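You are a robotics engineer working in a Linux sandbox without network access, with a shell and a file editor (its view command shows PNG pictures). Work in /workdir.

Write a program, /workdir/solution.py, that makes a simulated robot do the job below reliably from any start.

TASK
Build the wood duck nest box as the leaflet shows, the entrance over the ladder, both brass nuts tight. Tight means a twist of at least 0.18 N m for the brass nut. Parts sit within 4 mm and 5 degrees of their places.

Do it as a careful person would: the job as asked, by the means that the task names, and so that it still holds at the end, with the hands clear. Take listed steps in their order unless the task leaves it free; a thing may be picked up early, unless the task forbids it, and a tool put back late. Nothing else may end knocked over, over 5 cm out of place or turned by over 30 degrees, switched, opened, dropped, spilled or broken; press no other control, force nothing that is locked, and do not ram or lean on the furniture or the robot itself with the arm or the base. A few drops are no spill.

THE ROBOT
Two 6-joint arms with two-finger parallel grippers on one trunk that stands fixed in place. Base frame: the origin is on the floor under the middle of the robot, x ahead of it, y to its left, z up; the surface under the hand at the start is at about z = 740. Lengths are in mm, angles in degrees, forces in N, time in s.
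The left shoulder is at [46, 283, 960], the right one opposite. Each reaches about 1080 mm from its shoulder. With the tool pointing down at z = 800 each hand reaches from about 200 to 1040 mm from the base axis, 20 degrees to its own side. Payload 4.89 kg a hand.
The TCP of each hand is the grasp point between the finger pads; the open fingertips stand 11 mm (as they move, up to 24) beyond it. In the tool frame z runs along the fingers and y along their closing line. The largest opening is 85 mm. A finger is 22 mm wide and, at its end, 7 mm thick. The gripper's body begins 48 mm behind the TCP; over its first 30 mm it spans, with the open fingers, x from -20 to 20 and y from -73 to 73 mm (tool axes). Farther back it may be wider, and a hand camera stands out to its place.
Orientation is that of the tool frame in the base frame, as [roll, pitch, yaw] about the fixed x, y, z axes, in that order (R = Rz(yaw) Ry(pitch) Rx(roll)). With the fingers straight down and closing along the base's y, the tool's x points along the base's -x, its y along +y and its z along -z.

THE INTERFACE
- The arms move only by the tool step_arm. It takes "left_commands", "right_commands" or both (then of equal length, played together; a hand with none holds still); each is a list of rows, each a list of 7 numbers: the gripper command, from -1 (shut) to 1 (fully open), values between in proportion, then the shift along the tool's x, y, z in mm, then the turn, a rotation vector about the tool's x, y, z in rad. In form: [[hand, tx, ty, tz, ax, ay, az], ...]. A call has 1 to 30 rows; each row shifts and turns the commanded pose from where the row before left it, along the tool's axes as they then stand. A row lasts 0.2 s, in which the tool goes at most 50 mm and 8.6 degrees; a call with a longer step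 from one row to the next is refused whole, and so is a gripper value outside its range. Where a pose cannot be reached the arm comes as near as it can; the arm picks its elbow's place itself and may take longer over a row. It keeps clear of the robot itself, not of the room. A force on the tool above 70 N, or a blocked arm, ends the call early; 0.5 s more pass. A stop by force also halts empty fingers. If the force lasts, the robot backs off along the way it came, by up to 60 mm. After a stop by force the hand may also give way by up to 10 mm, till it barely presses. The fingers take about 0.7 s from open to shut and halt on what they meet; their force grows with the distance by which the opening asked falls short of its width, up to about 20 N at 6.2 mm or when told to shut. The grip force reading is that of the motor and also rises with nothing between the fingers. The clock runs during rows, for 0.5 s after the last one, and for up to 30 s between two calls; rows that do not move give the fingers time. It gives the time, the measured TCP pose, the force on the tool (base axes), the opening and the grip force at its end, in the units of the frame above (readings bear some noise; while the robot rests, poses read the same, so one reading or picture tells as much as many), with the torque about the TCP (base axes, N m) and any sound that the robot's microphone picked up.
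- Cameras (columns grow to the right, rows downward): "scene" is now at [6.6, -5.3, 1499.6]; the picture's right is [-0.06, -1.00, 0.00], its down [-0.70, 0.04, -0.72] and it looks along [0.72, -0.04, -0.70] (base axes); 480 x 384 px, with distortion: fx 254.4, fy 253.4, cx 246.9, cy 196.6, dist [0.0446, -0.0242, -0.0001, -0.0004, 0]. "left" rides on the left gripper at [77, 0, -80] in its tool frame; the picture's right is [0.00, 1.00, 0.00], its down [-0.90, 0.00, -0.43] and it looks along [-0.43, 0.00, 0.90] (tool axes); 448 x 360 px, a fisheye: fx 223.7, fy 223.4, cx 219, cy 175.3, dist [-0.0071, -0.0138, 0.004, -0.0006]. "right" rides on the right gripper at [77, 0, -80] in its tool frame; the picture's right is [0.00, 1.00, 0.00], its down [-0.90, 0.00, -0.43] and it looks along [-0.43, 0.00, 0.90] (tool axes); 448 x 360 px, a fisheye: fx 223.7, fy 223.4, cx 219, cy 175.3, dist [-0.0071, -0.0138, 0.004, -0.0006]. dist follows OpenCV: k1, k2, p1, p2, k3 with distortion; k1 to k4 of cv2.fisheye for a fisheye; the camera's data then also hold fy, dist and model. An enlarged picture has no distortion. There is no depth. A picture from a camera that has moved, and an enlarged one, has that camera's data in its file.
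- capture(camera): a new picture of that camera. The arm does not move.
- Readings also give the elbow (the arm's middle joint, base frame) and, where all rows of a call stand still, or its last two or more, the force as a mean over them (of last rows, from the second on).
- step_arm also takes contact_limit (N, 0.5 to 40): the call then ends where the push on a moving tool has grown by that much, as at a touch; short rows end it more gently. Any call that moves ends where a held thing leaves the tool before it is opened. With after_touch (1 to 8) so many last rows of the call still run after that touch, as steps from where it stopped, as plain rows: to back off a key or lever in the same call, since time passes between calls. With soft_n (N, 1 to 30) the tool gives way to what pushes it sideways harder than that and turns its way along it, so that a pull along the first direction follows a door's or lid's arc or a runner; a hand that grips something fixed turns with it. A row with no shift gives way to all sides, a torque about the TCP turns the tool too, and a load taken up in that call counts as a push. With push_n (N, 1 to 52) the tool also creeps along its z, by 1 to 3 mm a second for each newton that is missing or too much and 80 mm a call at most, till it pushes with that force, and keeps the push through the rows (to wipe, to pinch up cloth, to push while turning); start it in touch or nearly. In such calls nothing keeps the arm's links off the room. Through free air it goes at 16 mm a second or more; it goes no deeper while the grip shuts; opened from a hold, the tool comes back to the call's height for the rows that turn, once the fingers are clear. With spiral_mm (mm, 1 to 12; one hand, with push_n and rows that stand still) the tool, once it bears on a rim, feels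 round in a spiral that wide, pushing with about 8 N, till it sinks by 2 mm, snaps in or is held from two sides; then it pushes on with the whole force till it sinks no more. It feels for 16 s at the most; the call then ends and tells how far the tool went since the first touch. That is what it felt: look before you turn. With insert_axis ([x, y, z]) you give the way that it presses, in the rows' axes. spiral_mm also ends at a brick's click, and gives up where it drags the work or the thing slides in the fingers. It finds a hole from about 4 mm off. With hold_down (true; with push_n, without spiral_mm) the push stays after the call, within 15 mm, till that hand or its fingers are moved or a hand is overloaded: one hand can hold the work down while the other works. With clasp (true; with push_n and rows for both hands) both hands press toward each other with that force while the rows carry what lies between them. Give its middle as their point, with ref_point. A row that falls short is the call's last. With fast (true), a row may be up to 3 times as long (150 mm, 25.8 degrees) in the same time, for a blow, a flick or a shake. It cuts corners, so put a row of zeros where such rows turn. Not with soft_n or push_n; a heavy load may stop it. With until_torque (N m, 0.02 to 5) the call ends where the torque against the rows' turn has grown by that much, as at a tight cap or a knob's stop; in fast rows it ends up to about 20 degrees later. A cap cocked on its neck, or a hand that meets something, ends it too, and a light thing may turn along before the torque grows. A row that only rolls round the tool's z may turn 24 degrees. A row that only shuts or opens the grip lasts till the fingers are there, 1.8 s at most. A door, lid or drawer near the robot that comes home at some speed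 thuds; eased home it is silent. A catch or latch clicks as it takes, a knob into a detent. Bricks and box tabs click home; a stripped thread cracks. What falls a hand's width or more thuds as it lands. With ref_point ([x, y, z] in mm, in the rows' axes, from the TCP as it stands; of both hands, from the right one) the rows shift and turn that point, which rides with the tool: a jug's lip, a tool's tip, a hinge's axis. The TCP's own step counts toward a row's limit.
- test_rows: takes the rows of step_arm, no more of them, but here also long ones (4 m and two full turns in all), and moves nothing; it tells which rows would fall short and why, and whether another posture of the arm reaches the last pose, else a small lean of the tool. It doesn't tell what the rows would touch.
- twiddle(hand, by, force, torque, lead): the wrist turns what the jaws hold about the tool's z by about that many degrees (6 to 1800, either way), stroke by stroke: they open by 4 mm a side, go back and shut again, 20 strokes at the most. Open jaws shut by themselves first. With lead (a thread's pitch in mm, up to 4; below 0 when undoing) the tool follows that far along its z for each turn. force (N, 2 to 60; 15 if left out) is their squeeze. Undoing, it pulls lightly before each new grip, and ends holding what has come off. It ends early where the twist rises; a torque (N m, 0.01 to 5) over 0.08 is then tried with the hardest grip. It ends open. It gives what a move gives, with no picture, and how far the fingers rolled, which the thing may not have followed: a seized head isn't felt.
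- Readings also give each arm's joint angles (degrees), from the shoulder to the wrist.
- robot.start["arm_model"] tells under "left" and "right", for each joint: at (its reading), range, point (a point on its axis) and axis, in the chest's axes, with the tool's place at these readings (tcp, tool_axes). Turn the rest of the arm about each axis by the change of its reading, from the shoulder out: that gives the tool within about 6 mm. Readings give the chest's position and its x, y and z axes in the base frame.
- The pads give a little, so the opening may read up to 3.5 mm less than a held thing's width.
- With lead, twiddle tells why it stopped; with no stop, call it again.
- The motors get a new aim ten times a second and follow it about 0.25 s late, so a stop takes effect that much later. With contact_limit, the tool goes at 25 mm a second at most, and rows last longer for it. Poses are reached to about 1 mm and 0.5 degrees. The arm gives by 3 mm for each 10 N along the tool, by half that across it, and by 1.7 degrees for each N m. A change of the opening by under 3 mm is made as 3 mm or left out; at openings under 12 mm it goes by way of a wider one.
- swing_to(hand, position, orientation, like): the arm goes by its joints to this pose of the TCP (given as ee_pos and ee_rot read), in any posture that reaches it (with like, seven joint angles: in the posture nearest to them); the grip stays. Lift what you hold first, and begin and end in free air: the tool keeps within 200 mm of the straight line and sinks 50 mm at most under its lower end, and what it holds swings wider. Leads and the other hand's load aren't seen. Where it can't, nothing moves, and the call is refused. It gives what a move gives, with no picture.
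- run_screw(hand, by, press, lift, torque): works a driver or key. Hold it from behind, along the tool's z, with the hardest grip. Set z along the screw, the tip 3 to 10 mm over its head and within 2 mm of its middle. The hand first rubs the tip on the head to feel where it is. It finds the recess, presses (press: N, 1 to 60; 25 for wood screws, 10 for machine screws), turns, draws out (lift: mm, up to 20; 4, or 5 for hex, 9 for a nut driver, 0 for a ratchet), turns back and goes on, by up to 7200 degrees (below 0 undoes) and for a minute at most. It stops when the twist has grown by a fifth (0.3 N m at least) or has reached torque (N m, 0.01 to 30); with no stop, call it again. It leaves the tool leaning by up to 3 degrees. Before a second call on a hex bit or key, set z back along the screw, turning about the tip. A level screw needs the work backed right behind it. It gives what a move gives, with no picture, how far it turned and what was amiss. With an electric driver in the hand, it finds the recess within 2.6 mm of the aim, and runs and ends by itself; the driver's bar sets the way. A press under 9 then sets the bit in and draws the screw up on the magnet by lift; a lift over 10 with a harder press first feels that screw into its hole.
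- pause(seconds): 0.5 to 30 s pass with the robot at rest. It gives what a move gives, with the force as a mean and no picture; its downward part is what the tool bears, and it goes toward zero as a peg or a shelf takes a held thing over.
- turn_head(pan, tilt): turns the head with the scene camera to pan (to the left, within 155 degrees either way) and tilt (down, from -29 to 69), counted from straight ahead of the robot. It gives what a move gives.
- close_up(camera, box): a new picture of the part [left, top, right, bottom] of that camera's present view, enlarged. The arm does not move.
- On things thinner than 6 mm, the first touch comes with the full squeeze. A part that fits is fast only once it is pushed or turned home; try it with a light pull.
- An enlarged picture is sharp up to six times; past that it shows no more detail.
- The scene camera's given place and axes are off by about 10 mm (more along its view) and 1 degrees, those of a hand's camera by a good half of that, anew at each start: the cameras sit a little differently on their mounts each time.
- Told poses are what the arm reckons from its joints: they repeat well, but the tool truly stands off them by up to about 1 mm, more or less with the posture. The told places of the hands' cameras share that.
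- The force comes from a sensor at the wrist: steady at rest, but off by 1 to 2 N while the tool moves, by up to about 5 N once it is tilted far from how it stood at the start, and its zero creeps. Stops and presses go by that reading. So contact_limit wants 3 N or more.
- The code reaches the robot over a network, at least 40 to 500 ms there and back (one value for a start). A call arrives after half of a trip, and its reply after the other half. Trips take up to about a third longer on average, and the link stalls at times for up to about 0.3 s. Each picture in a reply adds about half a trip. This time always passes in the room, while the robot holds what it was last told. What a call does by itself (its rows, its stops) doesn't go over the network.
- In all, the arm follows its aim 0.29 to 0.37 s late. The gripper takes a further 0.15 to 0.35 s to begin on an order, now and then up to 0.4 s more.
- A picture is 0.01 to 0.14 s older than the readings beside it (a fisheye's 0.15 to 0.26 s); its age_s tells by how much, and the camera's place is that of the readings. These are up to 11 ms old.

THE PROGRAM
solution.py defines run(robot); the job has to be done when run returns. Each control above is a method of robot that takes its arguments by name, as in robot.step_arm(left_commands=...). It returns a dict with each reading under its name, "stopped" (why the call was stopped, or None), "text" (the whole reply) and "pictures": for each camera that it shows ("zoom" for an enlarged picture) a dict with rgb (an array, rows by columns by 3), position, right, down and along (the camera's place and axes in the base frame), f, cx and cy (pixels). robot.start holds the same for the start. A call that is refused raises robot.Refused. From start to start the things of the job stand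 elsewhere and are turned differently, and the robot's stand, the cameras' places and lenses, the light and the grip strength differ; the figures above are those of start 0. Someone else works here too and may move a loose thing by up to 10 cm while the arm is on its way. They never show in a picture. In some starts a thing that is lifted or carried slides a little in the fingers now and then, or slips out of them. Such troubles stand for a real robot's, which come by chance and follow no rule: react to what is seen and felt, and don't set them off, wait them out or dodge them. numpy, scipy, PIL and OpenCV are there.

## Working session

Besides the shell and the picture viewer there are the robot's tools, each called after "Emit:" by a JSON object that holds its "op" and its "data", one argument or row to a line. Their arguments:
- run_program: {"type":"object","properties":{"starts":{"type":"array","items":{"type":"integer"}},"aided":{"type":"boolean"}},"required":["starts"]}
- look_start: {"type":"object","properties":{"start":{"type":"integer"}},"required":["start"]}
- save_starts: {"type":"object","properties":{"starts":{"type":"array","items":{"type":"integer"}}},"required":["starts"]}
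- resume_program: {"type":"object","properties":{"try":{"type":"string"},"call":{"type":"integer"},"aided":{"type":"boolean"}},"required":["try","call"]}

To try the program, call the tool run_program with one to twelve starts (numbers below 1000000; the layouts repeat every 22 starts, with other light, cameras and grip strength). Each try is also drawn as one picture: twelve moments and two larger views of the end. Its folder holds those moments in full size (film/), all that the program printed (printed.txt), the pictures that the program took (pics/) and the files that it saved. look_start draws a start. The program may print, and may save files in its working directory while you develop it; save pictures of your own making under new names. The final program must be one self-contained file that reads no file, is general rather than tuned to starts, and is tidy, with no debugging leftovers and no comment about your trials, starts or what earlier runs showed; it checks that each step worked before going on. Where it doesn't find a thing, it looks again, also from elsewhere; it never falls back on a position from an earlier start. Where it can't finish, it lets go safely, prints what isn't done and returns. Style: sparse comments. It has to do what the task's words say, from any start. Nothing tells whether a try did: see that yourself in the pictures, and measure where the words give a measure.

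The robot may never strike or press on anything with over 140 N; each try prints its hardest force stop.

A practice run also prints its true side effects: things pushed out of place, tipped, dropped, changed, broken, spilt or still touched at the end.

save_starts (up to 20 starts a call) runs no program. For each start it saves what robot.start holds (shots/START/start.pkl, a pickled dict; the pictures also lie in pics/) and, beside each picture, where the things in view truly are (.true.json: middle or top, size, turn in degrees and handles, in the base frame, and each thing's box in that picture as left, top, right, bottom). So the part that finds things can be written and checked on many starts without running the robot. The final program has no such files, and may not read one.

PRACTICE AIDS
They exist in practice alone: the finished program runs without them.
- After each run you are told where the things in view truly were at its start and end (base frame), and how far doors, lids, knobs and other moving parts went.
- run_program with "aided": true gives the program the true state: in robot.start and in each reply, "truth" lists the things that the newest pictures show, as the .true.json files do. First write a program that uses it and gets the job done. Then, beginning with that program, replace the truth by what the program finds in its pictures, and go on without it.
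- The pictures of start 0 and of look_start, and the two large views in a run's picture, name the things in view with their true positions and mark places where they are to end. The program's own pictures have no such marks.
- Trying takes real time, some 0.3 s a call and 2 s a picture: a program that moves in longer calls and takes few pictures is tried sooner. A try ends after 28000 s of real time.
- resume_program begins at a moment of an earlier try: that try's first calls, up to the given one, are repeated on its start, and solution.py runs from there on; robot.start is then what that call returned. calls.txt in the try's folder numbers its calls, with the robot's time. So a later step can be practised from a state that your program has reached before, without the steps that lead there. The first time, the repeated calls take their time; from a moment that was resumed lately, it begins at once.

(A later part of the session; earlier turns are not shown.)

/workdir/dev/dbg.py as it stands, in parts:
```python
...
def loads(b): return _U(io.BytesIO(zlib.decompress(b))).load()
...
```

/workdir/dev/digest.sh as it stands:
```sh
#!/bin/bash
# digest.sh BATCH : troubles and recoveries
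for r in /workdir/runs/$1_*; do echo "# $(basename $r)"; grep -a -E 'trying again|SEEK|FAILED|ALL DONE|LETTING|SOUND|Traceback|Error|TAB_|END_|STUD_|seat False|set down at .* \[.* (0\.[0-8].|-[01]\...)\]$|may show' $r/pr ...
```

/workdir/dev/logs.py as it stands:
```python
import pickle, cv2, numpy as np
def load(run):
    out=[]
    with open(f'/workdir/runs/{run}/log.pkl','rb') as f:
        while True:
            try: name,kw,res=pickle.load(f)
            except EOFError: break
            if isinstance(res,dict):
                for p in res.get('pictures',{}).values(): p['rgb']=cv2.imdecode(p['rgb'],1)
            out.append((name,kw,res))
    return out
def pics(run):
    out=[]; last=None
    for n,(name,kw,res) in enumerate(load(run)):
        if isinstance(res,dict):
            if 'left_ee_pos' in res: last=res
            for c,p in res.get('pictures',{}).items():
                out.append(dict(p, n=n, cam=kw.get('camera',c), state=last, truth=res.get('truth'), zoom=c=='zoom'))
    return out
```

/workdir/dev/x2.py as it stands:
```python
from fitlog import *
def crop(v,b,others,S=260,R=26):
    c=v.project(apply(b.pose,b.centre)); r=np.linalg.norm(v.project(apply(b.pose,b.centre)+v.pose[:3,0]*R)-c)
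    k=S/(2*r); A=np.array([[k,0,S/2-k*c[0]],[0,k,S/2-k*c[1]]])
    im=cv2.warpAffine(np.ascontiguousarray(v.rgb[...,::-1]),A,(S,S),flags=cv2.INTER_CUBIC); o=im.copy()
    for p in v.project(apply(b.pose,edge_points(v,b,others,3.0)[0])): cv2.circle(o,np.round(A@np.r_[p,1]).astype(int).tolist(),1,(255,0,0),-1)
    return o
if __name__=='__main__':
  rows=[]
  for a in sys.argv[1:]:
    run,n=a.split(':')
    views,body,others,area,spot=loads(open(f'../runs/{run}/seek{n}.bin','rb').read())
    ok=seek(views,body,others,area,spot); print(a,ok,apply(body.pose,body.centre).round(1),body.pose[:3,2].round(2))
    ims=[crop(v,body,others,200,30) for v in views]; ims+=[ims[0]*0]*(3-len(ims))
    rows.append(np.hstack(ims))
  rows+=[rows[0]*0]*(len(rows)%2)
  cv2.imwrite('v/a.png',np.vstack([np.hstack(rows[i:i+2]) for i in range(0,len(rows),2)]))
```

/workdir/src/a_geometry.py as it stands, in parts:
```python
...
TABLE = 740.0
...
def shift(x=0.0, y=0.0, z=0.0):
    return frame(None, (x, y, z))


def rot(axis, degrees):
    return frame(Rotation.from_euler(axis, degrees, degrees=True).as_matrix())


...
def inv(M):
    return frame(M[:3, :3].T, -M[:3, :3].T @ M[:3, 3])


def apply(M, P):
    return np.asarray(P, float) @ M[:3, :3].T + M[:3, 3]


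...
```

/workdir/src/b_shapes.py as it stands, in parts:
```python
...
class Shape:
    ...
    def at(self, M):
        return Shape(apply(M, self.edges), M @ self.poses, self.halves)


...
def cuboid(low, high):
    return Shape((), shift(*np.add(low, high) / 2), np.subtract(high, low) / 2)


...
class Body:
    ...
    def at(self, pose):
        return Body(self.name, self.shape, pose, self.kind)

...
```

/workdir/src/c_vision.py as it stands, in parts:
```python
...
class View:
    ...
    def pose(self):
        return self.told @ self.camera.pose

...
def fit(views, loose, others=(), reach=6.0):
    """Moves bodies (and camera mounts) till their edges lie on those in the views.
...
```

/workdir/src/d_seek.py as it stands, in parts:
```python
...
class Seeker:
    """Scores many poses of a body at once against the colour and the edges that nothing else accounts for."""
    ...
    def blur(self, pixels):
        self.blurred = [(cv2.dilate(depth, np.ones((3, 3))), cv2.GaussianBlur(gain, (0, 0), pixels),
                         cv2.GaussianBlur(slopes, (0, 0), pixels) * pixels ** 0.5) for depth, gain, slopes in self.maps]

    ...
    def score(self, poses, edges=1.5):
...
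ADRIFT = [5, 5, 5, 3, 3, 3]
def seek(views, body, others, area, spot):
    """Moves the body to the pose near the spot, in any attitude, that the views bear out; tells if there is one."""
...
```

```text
 319 == 23 the left nut  t=876 real=55847
 322    fit nut [-0.7 -0.6 0.0 -0.0 0.0 -0.0] 0.99/140
 325   took nut UPRIGHT_GRIPS left at [885.7 542.2 740.0] 180 [-0.00 0.00 1.00] grip [0.0 0.0 25.9] [0.00 0.00 -1.00] off [-0.1 -0.0 -0.1 0.0 -0.2 0.1] gap 28.1
 327    fit nut [-0.3 -0.1 -0.3 0.1 -0.3 -0.0] 0.98/55
 327    fit floor [-0.6 1.3 0.0 0.0 0.0 -0.5] 0.93/447
 329    step_arm left {'contact_limit': 6} [688.5 99.5 1206.5] F [-0.7 0.5 -1.1] gap 28.1 -> CONTACT | 
 330    step_arm left {'push_n': 8, 'spiral_mm': 4} [687.2 100.4 1197.0] F [-1.3 0.1 6.7] gap 28.1 -> None | clock: 918.8 left_ee_pos: [687.2, 100.4, 1197.0] left_ee_rot: [179.5, -0.1, 59.2] left_wrist_force: [-4.2, -2.3, 6.8] left_mean force: [-1.28, 0.09, 6.66] left_wrist_torque: [0.03, 0.06, 0.03] left_finger_gap: 28.1 left_grasp_force: 27.0 left_joint angles: [16
 330   seat True [0.4 1.3 0.0 -0.4 -0.0 -0.3] box [687.3 0.9 740.0] 0.1
 333    twiddle left {'by': 1800, 'lead': 1, 'torque': 0.3} [688.8 99.0 1193.4] F [-0.4 0.8 -1.0] gap 41.6 -> None | clock: 986.7 left_ee_pos: [688.8, 99.0, 1193.4] left_ee_rot: [-179.9, -0.5, 10.0] left_wrist_force: [-0.4, 0.8, -1.1] left_mean force: [-0.38, 0.84, -1.01] left_wrist_torque: [-0.11, -0.06, -0.01] left_finger_gap: 41.6 left_grasp_force: 0.1 left_joint angles: 
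 334    twiddle left {'by': 1800, 'lead': 1, 'torque': 0.3} [688.6 99.4 1191.9] F [-0.2 1.1 -0.6] gap 41.6 -> None | clock: 1051.6 left_ee_pos: [688.6, 99.4, 1191.9] left_ee_rot: [-180.0, 0.0, 9.9] left_wrist_force: [-0.2, 1.0, -0.4] left_mean force: [-0.23, 1.14, -0.55] left_wrist_torque: [-0.16, -0.01, 0.0] left_finger_gap: 41.6 left_grasp_force: 0.1 left_joint angles: [16
 335    twiddle left {'by': 1800, 'lead': 1, 'torque': 0.3} [688.6 99.2 1192.2] F [-0.7 -0.0 -1.3] gap 42.1 -> the twist at the wrist rose to the torque asked for | clock: 1098.5 left_ee_pos: [688.6, 99.2, 1192.2] left_ee_rot: [-179.8, 0.7, -173.6] left_wrist_force: [-0.6, -0.1, -1.5] left_mean force: [-0.66, -0.04, -1.32] left_wrist_torque: [0.01, -0.09, 0.01] left_finger_gap: 42.1 left_grasp_force: 0.0 left_joint angles
 337 ALL DONE

start 78: the program ran to its end; ended at 1071 s after 327 calls; force stops 0; side effects: none; picture: runs/020_start78/film.png
truly, at the start (base frame, mm): nest box floor middle [875.0, 105.0, 777.0], turned -107.0 degrees; wall board middle [740.0, 347.0, 804.0], turned 0.0 degrees; wall board middle [740.0, -147.0, 804.0], turned 0.0 degrees; wall board middle [740.0, 391.0, 804.0], turned 0.0 degrees; wall board middle [740.0, -191.0, 804.0], turned 0.0 degrees; wall board middle [740.0, 435.0, 804.0], turned 0.0 degrees; wall board middle [740.0, -235.0, 804.0], turned 0.0 degrees; wall board middle [740.0, 479.0, 804.0], turned 0.0 degrees; wall board middle [740.0, -279.0, 804.0], turned 0.0 degrees; entrance board middle [740.0, 303.0, 804.0], turned 0.0 degrees; wall board middle [740.0, -103.0, 804.0], turned 0.0 degrees; wall board middle [740.0, 523.0, 804.0], turned 0.0 degrees; wall board middle [740.0, -323.0, 804.0], turned 0.0 degrees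; top board middle [740.0, 567.0, 795.0], turned 0.0 degrees; top board middle [740.0, -367.0, 795.0], turned 0.0 degrees; duckling ladder middle [636.0, 100.0, 749.0], turned 0.0 degrees
truly, at the end (base frame, mm): nest box floor middle [682.0, 62.0, 777.0], turned -179.0 degrees; wall board middle [679.0, 160.0, 814.0], turned 1.0 degrees; wall board middle [584.0, 61.0, 869.0], turned 91.0 degrees; wall board middle [779.0, 65.0, 869.0], turned 91.0 degrees; wall board middle [683.0, -34.0, 924.0], turned 1.0 degrees; wall board middle [679.0, 161.0, 924.0], turned 1.0 degrees; wall board middle [584.0, 62.0, 979.0], turned 91.0 degrees; wall board middle [779.0, 65.0, 979.0], turned -89.0 degrees; wall board middle [683.0, -34.0, 1034.0], turned 1.0 degrees; entrance board middle [680.0, 161.0, 1034.0], turned 1.0 degrees; wall board middle [683.0, -35.0, 814.0], turned 1.0 degrees; wall board middle [779.0, 64.0, 1089.0], turned -89.0 degrees; wall board middle [583.0, 62.0, 1089.0], turned 91.0 degrees; top board middle [680.0, 160.0, 1135.0], turned 0.0 degrees; top board middle [682.0, -34.0, 1135.0], turned 1.0 degrees; duckling ladder middle [680.0, 138.0, 859.0], turned 1.0 degrees
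sked for | clock: 873.9 left_ee_pos: [480.3, 619.2, 1132.9] left_ee_rot: [179.7, -0.1, 180.0] left_wrist_force: [-0.9, 0.7, 0.3] left_mean force: [-0.9, 0.58, 0.21] left_wrist_torque: [-0.1, -0.13, -0.01] left_finger_gap: 38.3 left_grasp_force: 0.1 left_joint angles: [-4
 308 == 23 the left nut  t=877 real=55994
 311    fit nut [0.4 -1.1 0.0 -0.0 -0.0 -0.0] 0.99/140
 314   took nut UPRIGHT_GRIPS left at [655.5 650.7 740.0] 180 [0.00 0.00 1.00] grip [0.0 0.0 25.9] [0.00 0.00 -1.00] off [0.1 -0.0 -0.2 -0.2 0.3 -0.1] gap 28.1
 316    fit nut [-1.0 -0.1 1.4 0.0 0.3 -0.0] 0.91/54
 316    fit floor [0.3 -1.2 -0.0 0.0 0.0 0.6] 0.82/427
 318    step_arm left {'contact_limit': 6} [678.6 158.3 1206.9] F [-1.3 0.4 -0.6] gap 27.5 -> CONTACT | 
 319    step_arm left {'push_n': 8, 'spiral_mm': 4} [678.4 157.6 1200.1] F [-0.8 0.5 6.0] gap 26.8 -> stopped in row 4 (left hand): it sank and bears again, or is held from two sides; the commanded pose is now the measured one | clock: 904.3 left_ee_pos: [678.4, 157.6, 1200.1] left_ee_rot: [-179.7, -0.1, -88.2] left_wrist_force: [-0.2, 1.3, 0.7] left_mean force: [-0.85, 0.5, 5.95] left_wrist_torque: [-0.16, -0.06, -0.02] left_finger_gap: 26.8 left_grasp_force: 32.8 left_joint angles: 
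 319   seat True [0.4 0.8 -0.0 0.1 0.5 0.5] box [680.5 64.3 740.0] 0.6
 322    twiddle left {'by': 1800, 'lead': 1, 'torque': 0.3} [679.5 159.9 1196.6] F [-0.6 0.3 -0.6] gap 40.9 -> None | clock: 973.9 left_ee_pos: [679.5, 159.9, 1196.6] left_ee_rot: [-179.8, -0.4, 21.9] left_wrist_force: [-0.6, 0.4, -0.5] left_mean force: [-0.57, 0.3, -0.57] left_wrist_torque: [-0.05, -0.07, -0.02] left_finger_gap: 40.9 left_grasp_force: 0.0 left_joint angles: 
 323    twiddle left {'by': 1800, 'lead': 1, 'torque': 0.3} [679.2 160.4 1195.0] F [-1.2 0.3 -0.5] gap 40.9 -> None | clock: 1037.2 left_ee_pos: [679.2, 160.4, 1195.0] left_ee_rot: [-179.8, -0.2, 21.8] left_wrist_force: [-1.2, 0.4, -0.5] left_mean force: [-1.22, 0.31, -0.48] left_wrist_torque: [-0.05, -0.16, -0.02] left_finger_gap: 40.9 left_grasp_force: 0.0 left_joint angles
 324    twiddle left {'by': 1800, 'lead': 1, 'torque': 0.3} [679.1 160.7 1194.5] F [-1.3 0.3 0.2] gap 40.9 -> the twist at the wrist rose to the torque asked for | clock: 1064.0 left_ee_pos: [679.1, 160.7, 1194.5] left_ee_rot: [179.9, -0.3, 92.0] left_wrist_force: [-1.4, 0.4, 0.3] left_mean force: [-1.31, 0.32, 0.2] left_wrist_torque: [-0.06, -0.19, -0.01] left_finger_gap: 40.9 left_grasp_force: 0.0 left_joint angles: [1
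 326 ALL DONE

start 79: the program ran to its end; ended at 1157 s after 361 calls; force stops 0; side effects: none; picture: runs/020_start79/film.png
truly, at the start (base frame, mm): nest box floor middle [891.0, 46.0, 777.0], turned -108.0 degrees; wall board middle [740.0, 297.0, 804.0], turned 0.0 degrees; wall board middle [740.0, -197.0, 804.0], turned 0.0 degrees; wall board middle [740.0, 341.0, 804.0], turned 0.0 degrees; wall board middle [740.0, -241.0, 804.0], turned 0.0 degrees; wall board middle [740.0, 385.0, 804.0], turned 0.0 degrees; wall board middle [740.0, -285.0, 804.0], turned 0.0 degrees; wall board middle [740.0, 429.0, 804.0], turned 0.0 degrees; wall board middle [740.0, -329.0, 804.0], turned 0.0 degrees; entrance board middle [740.0, 253.0, 804.0], turned 0.0 degrees; wall board middle [740.0, -153.0, 804.0], turned 0.0 degrees; wall board middle [740.0, 473.0, 804.0], turned 0.0 degrees; wall board middle [740.0, -373.0, 804.0], turned 0.0 degrees; top board middle [740.0, 517.0, 795.0], turned 0.0 degrees; top board middle [740.0, -417.0, 795.0], turned 0.0 degrees; duckling ladder middle [668.0, 41.0, 749.0], turned -14.0 degrees
truly, at the end (base frame, mm): nest box floor middle [682.0, 32.0, 777.0], turned 180.0 degrees; wall board middle [684.0, 129.0, 814.0], turned 0.0 degrees; wall board middle [585.0, 33.0, 869.0], turned 90.0 degrees; wall board middle [780.0, 31.0, 869.0], turned 90.0 degrees; wall board middle [682.0, -66.0, 924.0], turned -1.0 degrees; wall board middle [683.0, 129.0, 924.0], turned -1.0 degrees; wall board middle [584.0, 32.0, 979.0], turned 90.0 degrees; wall board middle [780.0, 31.0, 979.0], turned -90.0 degrees; wall board middle [681.0, -66.0, 1034.0], turned 0.0 degrees; entrance board middle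 [682.0, 129.0, 1034.0], turned 0.0 degrees; wall board middle [682.0, -66.0, 814.0], turned 0.0 degrees; wall board middle [779.0, 30.0, 1089.0], turned -90.0 degrees; wall board middle [584.0, 31.0, 1089.0], turned 90.0 degrees; top board middle [681.0, 128.0, 1135.0], turned 0.0 degrees; top board middle [682.0, -67.0, 1135.0], turned 0.0 degrees; duckling ladder middle [684.0, 107.0, 859.0], turned 0.0 degrees
, 'torque': 0.3} [681.6 -66.7 1194.3] F [-0.4 0.8 0.6] gap 42.0 -> None | clock: 921.2 left_ee_pos: [480.5, 620.7, 1130.7] left_ee_rot: [-180.0, -0.2, 179.9] left_wrist_force: [-0.2, -0.6, 0.8] left_mean force: [-0.18, -0.67, 0.47] left_wrist_torque: [0.1, -0.01, 0.0] left_finger_gap: 38.4 left_grasp_force: 0.1 left_joint angles: [-
 341    twiddle right {'by': 1800, 'lead': 1, 'torque': 0.3} [681.9 -67.0 1193.8] F [-0.2 1.0 0.5] gap 42.0 -> the twist at the wrist rose to the torque asked for | clock: 959.2 left_ee_pos: [480.5, 620.7, 1130.7] left_ee_rot: [-180.0, -0.2, 179.9] left_wrist_force: [-0.2, -0.5, 0.4] left_mean force: [-0.19, -0.53, 0.47] left_wrist_torque: [0.1, -0.01, 0.01] left_finger_gap: 38.4 left_grasp_force: 0.0 left_joint angles: [
 343 == 23 the left nut  t=962 real=56103
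 346    fit nut [0.8 -0.8 0.0 -0.0 -0.0 0.0] 0.98/141
 349   took nut UPRIGHT_GRIPS left at [655.3 603.0 740.0] -180 [0.00 -0.00 1.00] grip [0.0 0.0 25.9] [0.00 0.00 -1.00] off [0.5 0.0 -0.2 0.1 0.0 0.0] gap 27.5
 351    fit nut [0.1 0.0 -0.0 0.0 -0.7 -0.0] 0.96/56
 351    fit floor [0.5 -1.0 -0.0 0.0 0.0 0.8] 0.90/423
 353    step_arm left {'contact_limit': 6} [680.5 128.1 1199.9] F [0.1 -0.4 1.9] gap 27.5 -> CONTACT | 
 353   seat True [0.3 -0.2 -0.0 0.2 0.1 -0.2] box [680.8 31.5 740.0] -0.1
 356    twiddle left {'by': 1800, 'lead': 1, 'torque': 0.3} [681.4 127.9 1195.5] F [-1.2 -0.2 0.7] gap 40.8 -> None | clock: 1058.7 left_ee_pos: [681.4, 127.9, 1195.5] left_ee_rot: [-179.8, -0.8, 16.3] left_wrist_force: [-1.1, -0.2, 0.6] left_mean force: [-1.2, -0.16, 0.65] left_wrist_torque: [0.03, -0.14, 0.0] left_finger_gap: 40.8 left_grasp_force: 0.0 left_joint angles: [1
 357    twiddle left {'by': 1800, 'lead': 1, 'torque': 0.3} [681.1 127.7 1193.8] F [-0.3 -0.5 0.7] gap 40.8 -> None | clock: 1123.8 left_ee_pos: [681.1, 127.7, 1193.8] left_ee_rot: [179.8, 0.2, 16.4] left_wrist_force: [-0.3, -0.5, 0.7] left_mean force: [-0.27, -0.54, 0.69] left_wrist_torque: [0.09, -0.03, -0.01] left_finger_gap: 40.8 left_grasp_force: 0.2 left_joint angles: [
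 358    twiddle left {'by': 1800, 'lead': 1, 'torque': 0.3} [681.2 127.6 1193.3] F [-0.9 -0.3 0.9] gap 40.8 -> the twist at the wrist rose to the torque asked for | clock: 1149.4 left_ee_pos: [681.2, 127.6, 1193.3] left_ee_rot: [-179.9, 0.0, 121.6] left_wrist_force: [-0.8, -0.3, 1.0] left_mean force: [-0.92, -0.34, 0.93] left_wrist_torque: [0.04, -0.1, -0.02] left_finger_gap: 40.8 left_grasp_force: 0.1 left_joint angles: 
 360 ALL DONE

start 80: the program ran to its end; ended at 1095 s after 358 calls; force stops 0; side effects: none; picture: runs/020_start80/film.png
truly, at the start (base frame, mm): nest box floor middle [991.0, -16.0, 777.0], turned 169.0 degrees; wall board middle [740.0, 247.0, 804.0], turned 0.0 degrees; wall board middle [740.0, -247.0, 804.0], turned 0.0 degrees; wall board middle [740.0, 291.0, 804.0], turned 0.0 degrees; wall board middle [740.0, -291.0, 804.0], turned 0.0 degrees; wall board middle [740.0, 335.0, 804.0], turned 0.0 degrees; wall board middle [740.0, -335.0, 804.0], turned 0.0 degrees; wall board middle [740.0, 379.0, 804.0], turned 0.0 degrees; wall board middle [740.0, -379.0, 804.0], turned 0.0 degrees; entrance board middle [740.0, 203.0, 804.0], turned 0.0 degrees; wall board middle [740.0, -203.0, 804.0], turned 0.0 degrees; wall board middle [740.0, 423.0, 804.0], turned 0.0 degrees; wall board middle [740.0, -423.0, 804.0], turned 0.0 degrees; top board middle [740.0, 467.0, 795.0], turned 0.0 degrees; top board middle [740.0, -467.0, 795.0], turned 0.0 degrees; duckling ladder middle [700.0, 24.0, 749.0], turned -10.0 degrees
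truly, at the end (base frame, mm): nest box floor middle [680.0, -1.0, 777.0], turned 180.0 degrees; wall board middle [680.0, 96.0, 814.0], turned 0.0 degrees; wall board middle [777.0, -2.0, 869.0], turned 90.0 degrees; wall board middle [582.0, -1.0, 869.0], turned 90.0 degrees; wall board middle [679.0, -99.0, 924.0], turned -1.0 degrees; wall board middle [680.0, 96.0, 924.0], turned -1.0 degrees; wall board middle [778.0, -2.0, 979.0], turned 90.0 degrees; wall board middle [583.0, 0.0, 979.0], turned -90.0 degrees; wall board middle [680.0, -99.0, 1034.0], turned -1.0 degrees; entrance board middle [681.0, 96.0, 1034.0], turned -1.0 degrees; wall board middle [680.0, -99.0, 814.0], turned 0.0 degrees; wall board middle [583.0, 1.0, 1089.0], turned -90.0 degrees; wall board middle [778.0, -3.0, 1089.0], turned 90.0 degrees; top board middle [681.0, 96.0, 1135.0], turned -1.0 degrees; top board middle [680.0, -99.0, 1135.0], turned -1.0 degrees; duckling ladder middle [681.0, 75.0, 859.0], turned 0.0 degrees
, 'torque': 0.3} [680.6 -100.4 1194.2] F [0.1 -0.5 -0.1] gap 42.0 -> None | clock: 854.9 left_ee_pos: [479.9, 620.2, 1132.8] left_ee_rot: [179.9, 0.0, -179.9] left_wrist_force: [-0.1, -0.2, 0.3] left_mean force: [-0.15, -0.4, 0.5] left_wrist_torque: [0.04, -0.04, 0.0] left_finger_gap: 38.4 left_grasp_force: 0.2 left_joint angles: [-42
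 338    twiddle right {'by': 1800, 'lead': 1, 'torque': 0.3} [680.9 -100.1 1193.8] F [0.1 -0.3 -0.5] gap 42.0 -> the twist at the wrist rose to the torque asked for | clock: 899.9 left_ee_pos: [480.0, 620.1, 1132.7] left_ee_rot: [179.9, 0.0, -179.9] left_wrist_force: [0.4, -0.5, 0.1] left_mean force: [0.15, -0.07, 0.2] left_wrist_torque: [0.08, 0.03, -0.01] left_finger_gap: 38.4 left_grasp_force: 0.0 left_joint angles: [-42
 340 == 23 the left nut  t=903 real=55926
 343    fit nut [-1.6 -0.4 0.0 0.0 0.0 -0.0] 0.99/140
 346   took nut UPRIGHT_GRIPS left at [880.2 534.8 740.0] 180 [-0.00 0.00 1.00] grip [0.0 0.0 25.9] [0.00 0.00 -1.00] off [0.5 0.0 -0.6 0.5 0.1 0.4] gap 26.9
 348    fit nut [0.4 -1.0 0.0 0.2 -0.4 0.0] 0.88/51
 348    fit floor [0.5 -0.3 -0.0 -0.0 -0.0 -0.4] 0.76/370
 350    step_arm left {'contact_limit': 6} [682.2 96.3 1200.4] F [0.5 -0.1 1.5] gap 26.9 -> CONTACT | 
 350   seat True [0.4 0.4 -0.0 -0.3 -0.1 0.1] box [680.8 -1.6 740.0] -0.2
 353    twiddle left {'by': 1800, 'lead': 1, 'torque': 0.3} [680.7 96.5 1197.1] F [-0.1 0.1 -0.2] gap 41.2 -> None | clock: 992.6 left_ee_pos: [680.7, 96.5, 1197.1] left_ee_rot: [-180.0, 0.1, 9.2] left_wrist_force: [-0.3, 0.2, -0.1] left_mean force: [-0.05, 0.14, -0.16] left_wrist_torque: [-0.03, -0.06, -0.01] left_finger_gap: 41.2 left_grasp_force: 0.1 left_joint angles: [1
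 354    twiddle left {'by': 1800, 'lead': 1, 'torque': 0.3} [680.7 96.6 1195.1] F [-0.6 0.0 -0.3] gap 41.2 -> None | clock: 1054.2 left_ee_pos: [680.7, 96.6, 1195.1] left_ee_rot: [179.3, -0.4, 8.9] left_wrist_force: [-0.6, -0.1, -0.3] left_mean force: [-0.63, 0.03, -0.31] left_wrist_torque: [0.02, -0.11, -0.01] left_finger_gap: 41.2 left_grasp_force: 0.0 left_joint angles: [
 355    twiddle left {'by': 1800, 'lead': 1, 'torque': 0.3} [680.7 96.5 1193.6] F [-0.7 0.0 0.2] gap 41.2 -> the twist at the wrist rose to the torque asked for | clock: 1088.4 left_ee_pos: [680.7, 96.5, 1193.6] left_ee_rot: [-179.8, 0.4, 145.1] left_wrist_force: [-0.6, -0.3, 0.2] left_mean force: [-0.66, 0.0, 0.16] left_wrist_torque: [0.04, -0.09, -0.02] left_finger_gap: 41.2 left_grasp_force: 0.0 left_joint angles: [1
 357 ALL DONE

start 81: the program ran to its end; ended at 1151 s after 334 calls; force stops 0; side effects: none; picture: runs/020_start81/film.png
truly, at the start (base frame, mm): nest box floor middle [916.0, 7.0, 777.0], turned 13.0 degrees; wall board middle [740.0, 247.0, 804.0], turned 0.0 degrees; wall board middle [740.0, -247.0, 804.0], turned 0.0 degrees; wall board middle [740.0, 291.0, 804.0], turned 0.0 degrees; wall board middle [740.0, -291.0, 804.0], turned 0.0 degrees; wall board middle [740.0, 335.0, 804.0], turned 0.0 degrees; wall board middle [740.0, -335.0, 804.0], turned 0.0 degrees; wall board middle [740.0, 379.0, 804.0], turned 0.0 degrees; wall board middle [740.0, -379.0, 804.0], turned 0.0 degrees; entrance board middle [740.0, 203.0, 804.0], turned 0.0 degrees; wall board middle [740.0, -203.0, 804.0], turned 0.0 degrees; wall board middle [740.0, 423.0, 804.0], turned 0.0 degrees; wall board middle [740.0, -423.0, 804.0], turned 0.0 degrees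; top board middle [740.0, 467.0, 795.0], turned 0.0 degrees; top board middle [740.0, -467.0, 795.0], turned 0.0 degrees; duckling ladder middle [702.0, -8.0, 749.0], turned 1.0 degrees
truly, at the end (base frame, mm): nest box floor middle [684.0, 3.0, 777.0], turned 179.0 degrees; wall board middle [685.0, 100.0, 814.0], turned -1.0 degrees; wall board middle [586.0, 3.0, 869.0], turned 89.0 degrees; wall board middle [782.0, 1.0, 869.0], turned 89.0 degrees; wall board middle [682.0, -95.0, 924.0], turned -1.0 degrees; wall board middle [685.0, 99.0, 924.0], turned -1.0 degrees; wall board middle [586.0, 3.0, 979.0], turned 89.0 degrees; wall board middle [781.0, 1.0, 979.0], turned -91.0 degrees; wall board middle [682.0, -95.0, 1034.0], turned -1.0 degrees; entrance board middle [684.0, 99.0, 1034.0], turned -1.0 degrees; wall board middle [683.0, -95.0, 814.0], turned -1.0 degrees; wall board middle [781.0, 0.0, 1089.0], turned -91.0 degrees; wall board middle [586.0, 4.0, 1089.0], turned 89.0 degrees; top board middle [684.0, 99.0, 1135.0], turned -1.0 degrees; top board middle [683.0, -96.0, 1135.0], turned -1.0 degrees; duckling ladder middle [685.0, 77.0, 859.0], turned 180.0 degrees
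: 1, 'torque': 0.3} [683.4 -94.3 1195.2] F [-0.1 -0.1 -0.4] gap 41.6 -> None | clock: 892.0 left_ee_pos: [480.5, 619.6, 1128.7] left_ee_rot: [-179.8, 0.1, 179.9] left_wrist_force: [0.0, 0.2, 0.4] left_mean force: [0.06, 0.29, 0.48] left_wrist_torque: [-0.03, -0.01, 0.01] left_finger_gap: 38.4 left_grasp_force: 0.1 left_joint angles: [-42
 314    twiddle right {'by': 1800, 'lead': 1, 'torque': 0.3} [682.8 -95.2 1194.7] F [0.3 0.1 -0.4] gap 42.0 -> the twist at the wrist rose to the torque asked for | clock: 928.2 left_ee_pos: [480.5, 619.6, 1128.7] left_ee_rot: [-179.8, 0.1, 179.9] left_wrist_force: [0.0, 0.5, 0.6] left_mean force: [0.04, 0.36, 0.48] left_wrist_torque: [-0.08, 0.02, 0.0] left_finger_gap: 38.4 left_grasp_force: 0.0 left_joint angles: [-42.2
 316 == 23 the left nut  t=932 real=55944
 319    fit nut [1.5 -0.9 0.0 -0.0 -0.0 0.0] 0.99/141
 322   took nut UPRIGHT_GRIPS left at [633.6 553.3 740.0] -180 [0.00 -0.00 1.00] grip [0.0 0.0 25.9] [0.00 0.00 -1.00] off [-0.9 0.0 -0.2 -0.2 -0.2 -0.1] gap 27.9
 324    fit nut [-1.0 0.2 0.5 -0.0 -0.0 0.0] 0.98/53
 324    fit floor [-0.0 0.3 0.0 0.0 0.0 0.9] 0.80/447
 326    step_arm left {'contact_limit': 6} [683.5 100.4 1200.0] F [0.3 1.9 0.6] gap 27.9 -> CONTACT | 
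 326   seat True [0.1 -0.4 0.0 -0.2 0.1 -0.1] box [683.3 2.9 740.0] -0.8
 329    twiddle left {'by': 1800, 'lead': 1, 'torque': 0.3} [683.4 98.3 1195.0] F [-0.1 0.7 0.5] gap 41.6 -> None | clock: 1028.9 left_ee_pos: [683.4, 98.3, 1195.0] left_ee_rot: [-179.3, -0.1, 15.2] left_wrist_force: [0.1, 0.6, 0.7] left_mean force: [-0.1, 0.67, 0.5] left_wrist_torque: [-0.08, 0.02, 0.01] left_finger_gap: 41.6 left_grasp_force: 0.1 left_joint angles: [16.5,
 330    twiddle left {'by': 1800, 'lead': 1, 'torque': 0.3} [683.7 98.8 1192.7] F [-0.1 0.3 0.1] gap 41.6 -> None | clock: 1093.7 left_ee_pos: [683.7, 98.8, 1192.7] left_ee_rot: [-179.8, -0.9, 15.5] left_wrist_force: [-0.1, 0.3, -0.2] left_mean force: [-0.07, 0.3, 0.05] left_wrist_torque: [-0.02, 0.0, 0.0] left_finger_gap: 41.6 left_grasp_force: 0.2 left_joint angles: [16.4
 331    twiddle left {'by': 1800, 'lead': 1, 'torque': 0.3} [683.6 98.3 1191.9] F [-0.3 0.9 0.4] gap 41.6 -> the twist at the wrist rose to the torque asked for | clock: 1140.7 left_ee_pos: [683.6, 98.3, 1191.9] left_ee_rot: [-179.9, -0.9, -2.4] left_wrist_force: [-0.5, 0.8, 0.4] left_mean force: [-0.26, 0.91, 0.43] left_wrist_torque: [-0.12, -0.07, 0.0] left_finger_gap: 41.6 left_grasp_force: 0.0 left_joint angles: [16
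 333 ALL DONE
```

```bash
cd /workdir; dev/digest.sh 020 10 | cut -c1-140; grep -a -A22 '== 22' runs/020_start73/printed.txt | cut -c1-150; grep -a -A16 '== 23' runs/020_start73/printed.txt | cut -c1-150
```

```text
# 020_start70
 320 ALL DONE
# 020_start71
the wall board slipped out of the left hand
 138   SEEK wall board True middle [723.9 384.3 804.5] -0 z [-0.00 -0.00 1.00]
the wall board slipped out of the right hand
 163   SEEK wall board True middle [741.3 -186.8 776.2] 180 z [0.00 1.00 0.01]
 168   took wall board TAB_GRIPS right at [741.2 -241.7 775.8] 180 [0.00 1.00 0.01] off [0.2 0.0 0.0 -0.1 -0.1 0.3] gap 19.3
 370 ALL DONE
# 020_start72
  28   SEEK nut True middle [850.3 209.2 746.0] 0 z [-0.00 -0.00 1.00]
  34   SEEK nut True middle [850.6 209.8 746.0] 0 z [0.00 0.00 1.00]
the nut slipped out of the right hand
  47   SEEK nut True middle [634.8 -95.2 746.0] 0 z [-0.00 -0.00 1.00]
  53   SEEK nut True middle [635.0 -95.4 746.0] -142 z [-0.00 -0.00 1.00]
the wall board slipped out of the left hand
 154   SEEK wall board True middle [739.6 340.4 803.6] -1 z [-0.00 0.00 1.00]
the entrance board slipped out of the left hand
 229   SEEK entrance board True middle [739.2 298.6 775.9] 0 z [0.01 -1.00 0.01]
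 234   took entrance board TAB_GRIPS left at [739.2 353.8 775.9] 0 [0.01 -1.00 0.00] off [-0.3 -0.0 0.4 0.2 0.1 0.0] gap 19.2
# 020_start73
the nut slipped out of the left hand
 316   SEEK nut True middle [847.9 468.3 746.0] 159 z [-0.00 -0.00 1.00]
 322   SEEK nut True middle [847.4 468.1 746.0] 159 z [0.00 -0.00 1.00]
the nut did not run down its thread
 351   SEEK nut False middle [680.5 95.5 1179.0] 60 z [-0.00 -0.00 1.00]
 358   SEEK nut True middle [681.0 95.6 1177.6] 60 z [0.01 0.00 -1.00]
 366   SEEK nut False middle [681.0 95.6 1177.6] 60 z [0.01 0.00 -1.00]
 419 FAILED the nut was not found
# 020_start74
the wall board slipped out of the right hand
 116   SEEK wall board True middle [729.3 -151.3 776.4] -5 z [-0.08 -1.00 0.01]
 121   took wall board TAB_GRIPS right at [734.6 -96.5 775.8] -5 [-0.08 -1.00 0.00] off [-0.1 -0.0 -0.1 -0.0 0.2 0.0] gap 19.2
 130   set down at [937.1 5.3 747.5] 30 [0.50 -0.87 0.00]
 135   took wall board TAB_GRIPS right at [937.1 4.8 747.4] 30 [0.50 -0.86 -0.01] off [-0.1 -0.0 -0.1 -0.1 0.1 -0.3] gap 19.2
the wall board is not where it was
 151   SEEK wall board True middle [971.9 -438.4 795.0] -60 z [-0.00 -0.00 1.00]
the top board slipped out of the right hand
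 304   SEEK top board False middle [738.8 -418.1 787.2] -0 z [0.00 -0.00 1.00]
 331 FAILED the right arm was stopped on its way: stopped in row 9 (right hand): the held thing left the tool; the commanded pose is now the
# 020_start75
the wall board slipped out of the left hand
 135   SEEK wall board True middle [734.9 384.9 803.4] -0 z [-0.00 -0.00 1.00]
the roof half slipped out of the left hand
 276   SEEK roof half True middle [970.4 465.0 753.0] -79 z [-0.00 -0.00 1.00]
 348 ALL DONE
# 020_start76
the top board slipped out of the right hand
 252   SEEK top board True middle [777.8 -298.4 776.9] -178 z [-0.03 1.00 0.03]
the right hand missed the top board
 265   SEEK top board True middle [778.3 -298.5 775.6] -178 z [-0.03 1.00 -0.03]
the right hand missed the top board
 278   SEEK top board True middle [778.0 -300.3 776.0] 180 z [0.00 1.00 0.00]
the right hand missed the top board
 291   SEEK top board True middle [779.0 -300.7 776.0] 180 z [0.01 1.00 0.01]
the right hand missed the top board
 304   SEEK top board True middle [779.4 -301.1 775.8] 180 z [0.00 1.00 0.00]
# 020_start77
 337 ALL DONE
# 020_start78
 326 ALL DONE
# 020_start79
the wall board is not seen in its place
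 185   SEEK wall board True middle [782.3 28.7 978.3] -91 z [-0.01 0.00 1.00]
the right hand missed the nut
 320   SEEK nut True middle [674.6 -502.8 746.0] 148 z [-0.00 0.00 1.00]
 326   SEEK nut True middle [674.5 -502.8 746.0] 0 z [-0.00 0.00 1.00]
 360 ALL DONE
# 020_start80
  28   SEEK floor True middle [993.5 -6.5 789.9] -11 z [-0.00 0.00 1.00]
the left hand missed the nut
  42   SEEK nut True middle [847.8 165.3 746.0] 0 z [-0.00 -0.00 1.00]
  48   SEEK nut True middle [847.6 165.5 746.0] 1 z [-0.00 0.00 1.00]
 357 ALL DONE
# 020_start81
the nut is not where it was
  43   SEEK nut True middle [608.2 -127.9 746.0] 62 z [-0.00 -0.00 1.00]
  49   SEEK nut True middle [608.2 -127.6 746.0] 1 z [-0.00 0.00 1.00]
 333 ALL DONE
 287 == 22 the right nut  t=614 real=55389
 289    fit nut [-0.6 -0.8 0.0 -0.0 -0.0 0.0] 0.99/141
 292   took nut UPRIGHT_GRIPS right at [623.7 -617.2 740.0] 0 [-0.00 0.00 1.00] grip [0.0 0.0 25.9] [0.00 0.00 -1.00] off [0.3 0.0 -0.5 0.5 -0.0 -0.4]
 294    fit nut [-0.4 -0.8 -0.2 0.1 0.1 0.0] 0.94/53
 294    fit floor [-0.1 0.8 0.0 -0.0 0.0 -0.3] 0.75/456
 296    step_arm right {'contact_limit': 6} [679.0 -100.9 1200.4] F [0.2 1.3 1.6] gap 26.8 -> CONTACT | 
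 296   seat True [0.2 0.1 0.0 -0.1 -0.1 0.0] box [680.2 -3.7 740.0] -0.3
 299    twiddle right {'by': 1800, 'lead': 1, 'torque': 0.3} [680.3 -99.9 1196.5] F [0.3 0.1 0.4] gap 40.0 -> None | clock: 705.4 left_ee_pos: [482.5,
 300    twiddle right {'by': 1800, 'lead': 1, 'torque': 0.3} [679.7 -100.0 1194.1] F [0.8 0.4 0.6] gap 41.2 -> None | clock: 769.6 left_ee_pos: [482.5
 301    twiddle right {'by': 1800, 'lead': 1, 'torque': 0.3} [679.2 -99.8 1193.7] F [0.1 -0.1 1.0] gap 40.8 -> the twist at the wrist rose to the torq
 303 == 23 the left nut  t=798 real=55797
 306    fit nut [-1.4 -0.8 0.0 0.0 0.0 0.0] 0.98/140
 309   took nut UPRIGHT_GRIPS left at [878.5 543.6 740.0] -90 [-0.00 0.00 1.00] grip [0.0 0.0 25.9] [0.00 0.00 -1.00] off [0.1 -0.0 -0.6 -0.1 -0.0 0.4
 310    SOUND ['heard: thud']
 310    step_arm left {} [874.9 433.1 937.7] F [-1.1 -0.1 0.1] gap 0.0 -> stopped in row 9 (left hand): the held thing left the tool; the commanded po
the nut slipped out of the left hand: trying again
 316   SEEK nut True spot [881 512 760] middle [847.9 468.3 746.0] 159 x [-0.93 0.36 -0.00] z [-0.00 -0.00 1.00]
 322   SEEK nut True spot [848 468 747] middle [847.4 468.1 746.0] 159 x [-0.94 0.35 0.00] z [0.00 -0.00 1.00]
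 324    fit nut [0.2 -0.7 -0.0 -0.0 -0.0 -0.0] 0.89/140
 327   took nut UPRIGHT_GRIPS left at [847.4 468.8 740.0] 159 [0.00 -0.00 1.00] grip [0.0 0.0 25.9] [0.00 0.00 -1.00] off [-0.2 0.0 -0.2 0.4 -0.3 -0.1
 329    fit nut [-0.6 -0.1 0.9 0.1 0.7 -0.0] 0.64/53
 329    fit floor [-1.3 -1.5 0.0 0.0 0.0 0.5] 0.71/421
 331    step_arm left {'contact_limit': 6} [680.3 93.0 1207.2] F [-1.1 0.3 0.8] gap 26.8 -> CONTACT | 
 303 == 23 the left nut  t=798 real=55797
 306    fit nut [-1.4 -0.8 0.0 0.0 0.0 0.0] 0.98/140
 309   took nut UPRIGHT_GRIPS left at [878.5 543.6 740.0] -90 [-0.00 0.00 1.00] grip [0.0 0.0 25.9] [0.00 0.00 -1.00] off [0.1 -0.0 -0.6 -0.1 -0.0 0.4
 310    SOUND ['heard: thud']
 310    step_arm left {} [874.9 433.1 937.7] F [-1.1 -0.1 0.1] gap 0.0 -> stopped in row 9 (left hand): the held thing left the tool; the commanded po
the nut slipped out of the left hand: trying again
 316   SEEK nut True spot [881 512 760] middle [847.9 468.3 746.0] 159 x [-0.93 0.36 -0.00] z [-0.00 -0.00 1.00]
 322   SEEK nut True spot [848 468 747] middle [847.4 468.1 746.0] 159 x [-0.94 0.35 0.00] z [0.00 -0.00 1.00]
 324    fit nut [0.2 -0.7 -0.0 -0.0 -0.0 -0.0] 0.89/140
 327   took nut UPRIGHT_GRIPS left at [847.4 468.8 740.0] 159 [0.00 -0.00 1.00] grip [0.0 0.0 25.9] [0.00 0.00 -1.00] off [-0.2 0.0 -0.2 0.4 -0.3 -0.1
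 329    fit nut [-0.6 -0.1 0.9 0.1 0.7 -0.0] 0.64/53
 329    fit floor [-1.3 -1.5 0.0 0.0 0.0 0.5] 0.71/421
 331    step_arm left {'contact_limit': 6} [680.3 93.0 1207.2] F [-1.1 0.3 0.8] gap 26.8 -> CONTACT | 
 332    step_arm left {'push_n': 8, 'spiral_mm': 4} [680.6 95.9 1193.8] F [-0.8 -0.5 6.4] gap 26.8 -> stopped in row 4 (left hand): it sank and bears 
 332   seat True [2.3 1.4 -0.0 -0.0 -0.0 -0.1] box [680.2 -3.7 740.0] -0.3
 335    twiddle left {'by': 1800, 'lead': 1, 'torque': 0.3} [679.9 94.8 1199.6] F [-1.1 0.1 0.1] gap 40.8 -> None | clock: 939.3 left_ee_pos: [679.9, 
 336    twiddle left {'by': 1800, 'lead': 1, 'torque': 0.3} [681.0 94.1 1200.2] F [-0.6 0.5 -0.5] gap 40.8 -> None | clock: 1002.8 left_ee_pos: [681.0
```

```bash
cd /workdir/dev; cat fitlog.py lib.py | head -90; grep -a -A30 '^ 332 ' ../runs/020_start73/printed.txt | cut -c1-110 | head -24; ls ../runs/020_start73 ../runs/020_start73/film
```

```text
from lib import *
import io, zlib, __main__
OLD={'WALL_BOARD':BOARD.shape,'ENTRANCE':ENTRANCE.shape,'TOP_BOARD':TOP_BOARD.shape}
class U(pickle.Unpickler):
    old=False
    def persistent_load(s,n): return None if n=='ROBOT' else OLD[n] if s.old and n in OLD else globals().get(n)
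    def find_class(s,m,n): return globals()[n] if n in ('Shape','Body','Camera','View','Arm','Job','Plan','Boxes','Kind','Grips') else super().find_class(m,n)
def loads(b,old=False):
    u=U(io.BytesIO(zlib.decompress(b))); u.old=old; return u.load()
def fits(run):
    out=[]
    with open(f'/workdir/runs/{run}/fits.pkl','rb') as f:
        while True:
            try: n,b=pickle.load(f)
            except EOFError: return out
            out.append((n,*loads(b,run<'018')))
def truths(run):
    T={}
    with open(f'/workdir/runs/{run}/log.pkl','rb') as f:
        n=0
        while True:
            try: name,kw,res=pickle.load(f)
            except EOFError: return T
            T[n]=res.get('truth') or []; n+=1
def mend(bodies):
    for b in bodies:
        for k in (BOARD,ENTRANCE,TOP_BOARD):
            if b.name==k.name: b.kind=k
import sys, glob, pickle, time, json
sys.path.insert(0,'/workdir/dev')
from logs import *; from mont import mont
for _f in sorted(glob.glob('/workdir/src/[a-y]_*.py')): exec(compile(open(_f).read(),_f,'exec'))
np.set_printoptions(precision=2,suppress=True,linewidth=170)
def mkviews(run, mounts=None):
    cams={c:Camera(c) for c in ('left','right','scene')}
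    for c in cams:
        if mounts: cams[c].pose=mounts[c]
    V=[]
    for p in pics(run):
        v=View(p,cams[p['cam']],p['state'].get(p['cam']+'_finger_gap',85)); v.n=p['n']; v.truth=p['truth']; v.state=p['state']; V.append(v)
    return V
RUNS=['006_start0','006_start2','006_start4']+[f'007_start{s}' for s in (1,5,7,9,10,12,13,14,15,16,17,18)]
def overlay(v, bodies, others=(), k=2):
    im=cv2.resize(v.rgb[...,::-1].copy(),None,fx=k,fy=k,interpolation=cv2.INTER_CUBIC)
    for b in bodies:
        P,D=edge_points(v,b,list(bodies)+list(others))
        if not len(P): continue
        _,_,uv,nrm,sl=edge_geometry(v,b.pose,P,D)
        off,st=edge_search(v,uv,nrm,np.full(len(P),3.))
        for p,o,s in zip(uv,off,st):
            cv2.circle(im,tuple(np.round(((p+.5)*k-.5)*8).astype(int)),9,(0,255,0) if abs(o)<1.2 and s>.06 else (255,0,255),-1,cv2.LINE_AA,3)
    return im
def rectify(v, M, W, H, s):
    a,b=np.meshgrid(np.arange(-W*s,W*s)/s,np.arange(-H*s,H*s)/s)
    uv=v.project(apply(M,np.stack([a,-b,a*0],-1))).astype('f4')
    o=cv2.remap(v.rgb[...,::-1].copy(),uv[...,0],uv[...,1],cv2.INTER_CUBIC)
    for k in range(-W//10*10,W+1,10): cv2.line(o,(int((k+W)*s),0),(int((k+W)*s),8 if k%50 else 20),(255,255,255))
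    for k in range(-H//10*10,H+1,10): cv2.line(o,(0,int((k+H)*s)),(8 if k%50 else 20,int((k+H)*s)),(255,255,255))
    return o
DEBUG=True
 332    step_arm left {'push_n': 8, 'spiral_mm': 4} [680.6 95.9 1193.8] F [-0.8 -0.5 6.4] gap 26.8 -> stopped 
 332   seat True [2.3 1.4 -0.0 -0.0 -0.0 -0.1] box [680.2 -3.7 740.0] -0.3
 335    twiddle left {'by': 1800, 'lead': 1, 'torque': 0.3} [679.9 94.8 1199.6] F [-1.1 0.1 0.1] gap 40.8 -> N
 336    twiddle left {'by': 1800, 'lead': 1, 'torque': 0.3} [681.0 94.1 1200.2] F [-0.6 0.5 -0.5] gap 40.8 -> 
 337    twiddle left {'by': 1800, 'lead': 1, 'torque': 0.3} [681.3 93.5 1201.1] F [-0.6 0.2 -0.9] gap 40.8 -> 
 338    twiddle left {'by': 1800, 'lead': 1, 'torque': 0.3} [682.1 94.6 1200.5] F [-0.9 0.8 -0.5] gap 39.6 -> 
 339    twiddle left {'by': 1800, 'lead': 1, 'torque': 0.3} [682.1 95.1 1201.5] F [-1.1 -0.7 -0.3] gap 40.4 ->
 340    twiddle left {'by': 1800, 'lead': 1, 'torque': 0.3} [681.8 94.9 1204.5] F [-1.0 -1.0 -0.9] gap 22.8 ->
the nut did not run down its thread: trying again
 351   SEEK nut False spot [680 95 1199] middle [680.5 95.5 1179.0] 60 x [0.50 0.87 0.00] z [-0.00 -0.00 1.00]
 358   SEEK nut True spot [680 95 1199] middle [681.0 95.6 1177.6] 60 x [0.50 0.87 0.00] z [0.01 0.00 -1.00]
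 366   SEEK nut False spot [681 96 1176] middle [681.0 95.6 1177.6] 60 x [0.50 0.87 0.00] z [0.01 0.00 -1.00]
 372   SEEK nut False spot [715 169 760] middle [681.0 95.6 1177.6] 60 x [0.50 0.87 0.00] z [0.01 0.00 -1.00]
 379   SEEK nut False spot [715 -167 760] middle [681.0 95.6 1177.6] 60 x [0.50 0.87 0.00] z [0.01 0.00 -1.00]
 386   SEEK nut False spot [995 169 760] middle [681.0 95.6 1177.6] 60 x [0.50 0.87 0.00] z [0.01 0.00 -1.00]
 393   SEEK nut False spot [995 -167 760] middle [681.0 95.6 1177.6] 60 x [0.50 0.87 0.00] z [0.01 0.00 -1.00]
 400   SEEK nut False spot [715 505 760] middle [681.0 95.6 1177.6] 60 x [0.50 0.87 0.00] z [0.01 0.00 -1.00]
 406   SEEK nut False spot [995 505 760] middle [681.0 95.6 1177.6] 60 x [0.50 0.87 0.00] z [0.01 0.00 -1.00]
 413   SEEK nut False spot [715 -503 760] middle [681.0 95.6 1177.6] 60 x [0.50 0.87 0.00] z [0.01 0.00 -1.00]
 419   SEEK nut False spot [995 -503 760] middle [681.0 95.6 1177.6] 60 x [0.50 0.87 0.00] z [0.01 0.00 -1.00]
 419 FAILED the nut was not found
../runs/020_start73:
calls.txt
check0.bin
check1.bin
check10.bin
check11.bin
check12.bin
check13.bin
check14.bin
check15.bin
check16.bin
check17.bin
check18.bin
check19.bin
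check2.bin
check20.bin
check21.bin
check22.bin
check23.bin
check3.bin
check4.bin
check5.bin
check6.bin
check7.bin
check8.bin
check9.bin
film
film.png
fits.pkl
log.pkl
pics
printed.txt
seek316.bin
seek322.bin
seek351.bin
seek358.bin
seek366.bin
seek372.bin
seek379.bin
seek386.bin
seek393.bin
seek400.bin
seek406.bin
seek413.bin
seek419.bin
solution.py

../runs/020_start73/film:
00_0s.png
01_33s.png
02_80s.png
03_141s.png
04_206s.png
05_308s.png
06_428s.png
07_595s.png
08_855s.png
09_1149s.png
10_1351s.png
11_1536s.png
```

```bash
cd /workdir/dev; cat > x3.py <<'E'
from x2 import *
rows=[]
def both(views,body,others,area,spot):
    out=[]
    table = Body("table", cuboid((area[0], area[2], -60), (area[1], area[3], 0)), shift(z=TABLE))
    s=Seeker(views,body,others,table); s.blur(1.2)
    c=shift(*body.centre)
    for f in (np.eye(4),c@rot('x',180)@inv(c)):
        t=body.at(body.pose@f); sh=fit(views,{t:ADRIFT},others,reach=4)[t]
        print('  z',t.pose[:3,2].round(2),apply(t.pose,t.centre).round(1),sh,s.score(t.pose[None]).round(3), s.score(t.pose[None],0).round(3))
        out+=[crop(v,t,others,200,26) for v in views]+[np.zeros((200,200,3),'u1')]*(3-len(views))
    return np.hstack(out)
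for a in sys.argv[1:]:
    run,n=a.split(':')
    views,body,others,area,spot=loads(open(f'../runs/{run}/seek{n}.bin','rb').read())
    ok=seek(views,body,others,area,spot); print(a,ok,apply(body.pose,body.centre).round(1),body.pose[:3,2].round(2))
    rows.append(both(views,body,others,area,spot))
cv2.imwrite('v/a.png',np.vstack(rows))
E
python x3.py 020_start73:316 020_start73:322 020_start73:366 020_start72:53
```

```text
020_start73:316 True [847.9 468.3 747.5] [-0. -0.  1.]
  z [-0.  0.  1.] [848.3 468.  745. ] (0.9523809523809523, 63) [1.29] [0.41]
  z [ 0.01  0.   -1.  ] [848.4 468.  748.4] (0.8315789473684211, 95) [1.38] [0.29]
020_start73:322 True [847.4 468.1 747.5] [ 0. -0.  1.]
  z [-0.01 -0.01  1.  ] [847.7 468.2 745.6] (0.8171641791044776, 268) [1.24] [0.47]
  z [ 0.01  0.01 -1.  ] [847.7 468.2 749.3] (0.6795865633074936, 387) [0.92] [0.07]
020_start73:366 False [ 681.1   95.6 1176.2] [ 0.01  0.   -1.  ]
  z [ 0.02 -0.   -1.  ] [ 681.3   94.6 1176.4] (0.5667574931880109, 367) [0.05] [-0.52]
  z [-0.02  0.    1.  ] [ 680.9   94.1 1173.9] (0.7254901960784313, 255) [0.04] [-0.46]
020_start72:53 True [635.  -95.4 747.5] [-0. -0.  1.]
  z [-0.05  0.    1.  ] [635.2 -95.4 747.7] (0.8964285714285715, 280) [0.99] [0.27]
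  z [ 0.06 -0.01 -1.  ] [635.  -95.4 751.4] (0.563855421686747, 415) [0.81] [0.21]
```

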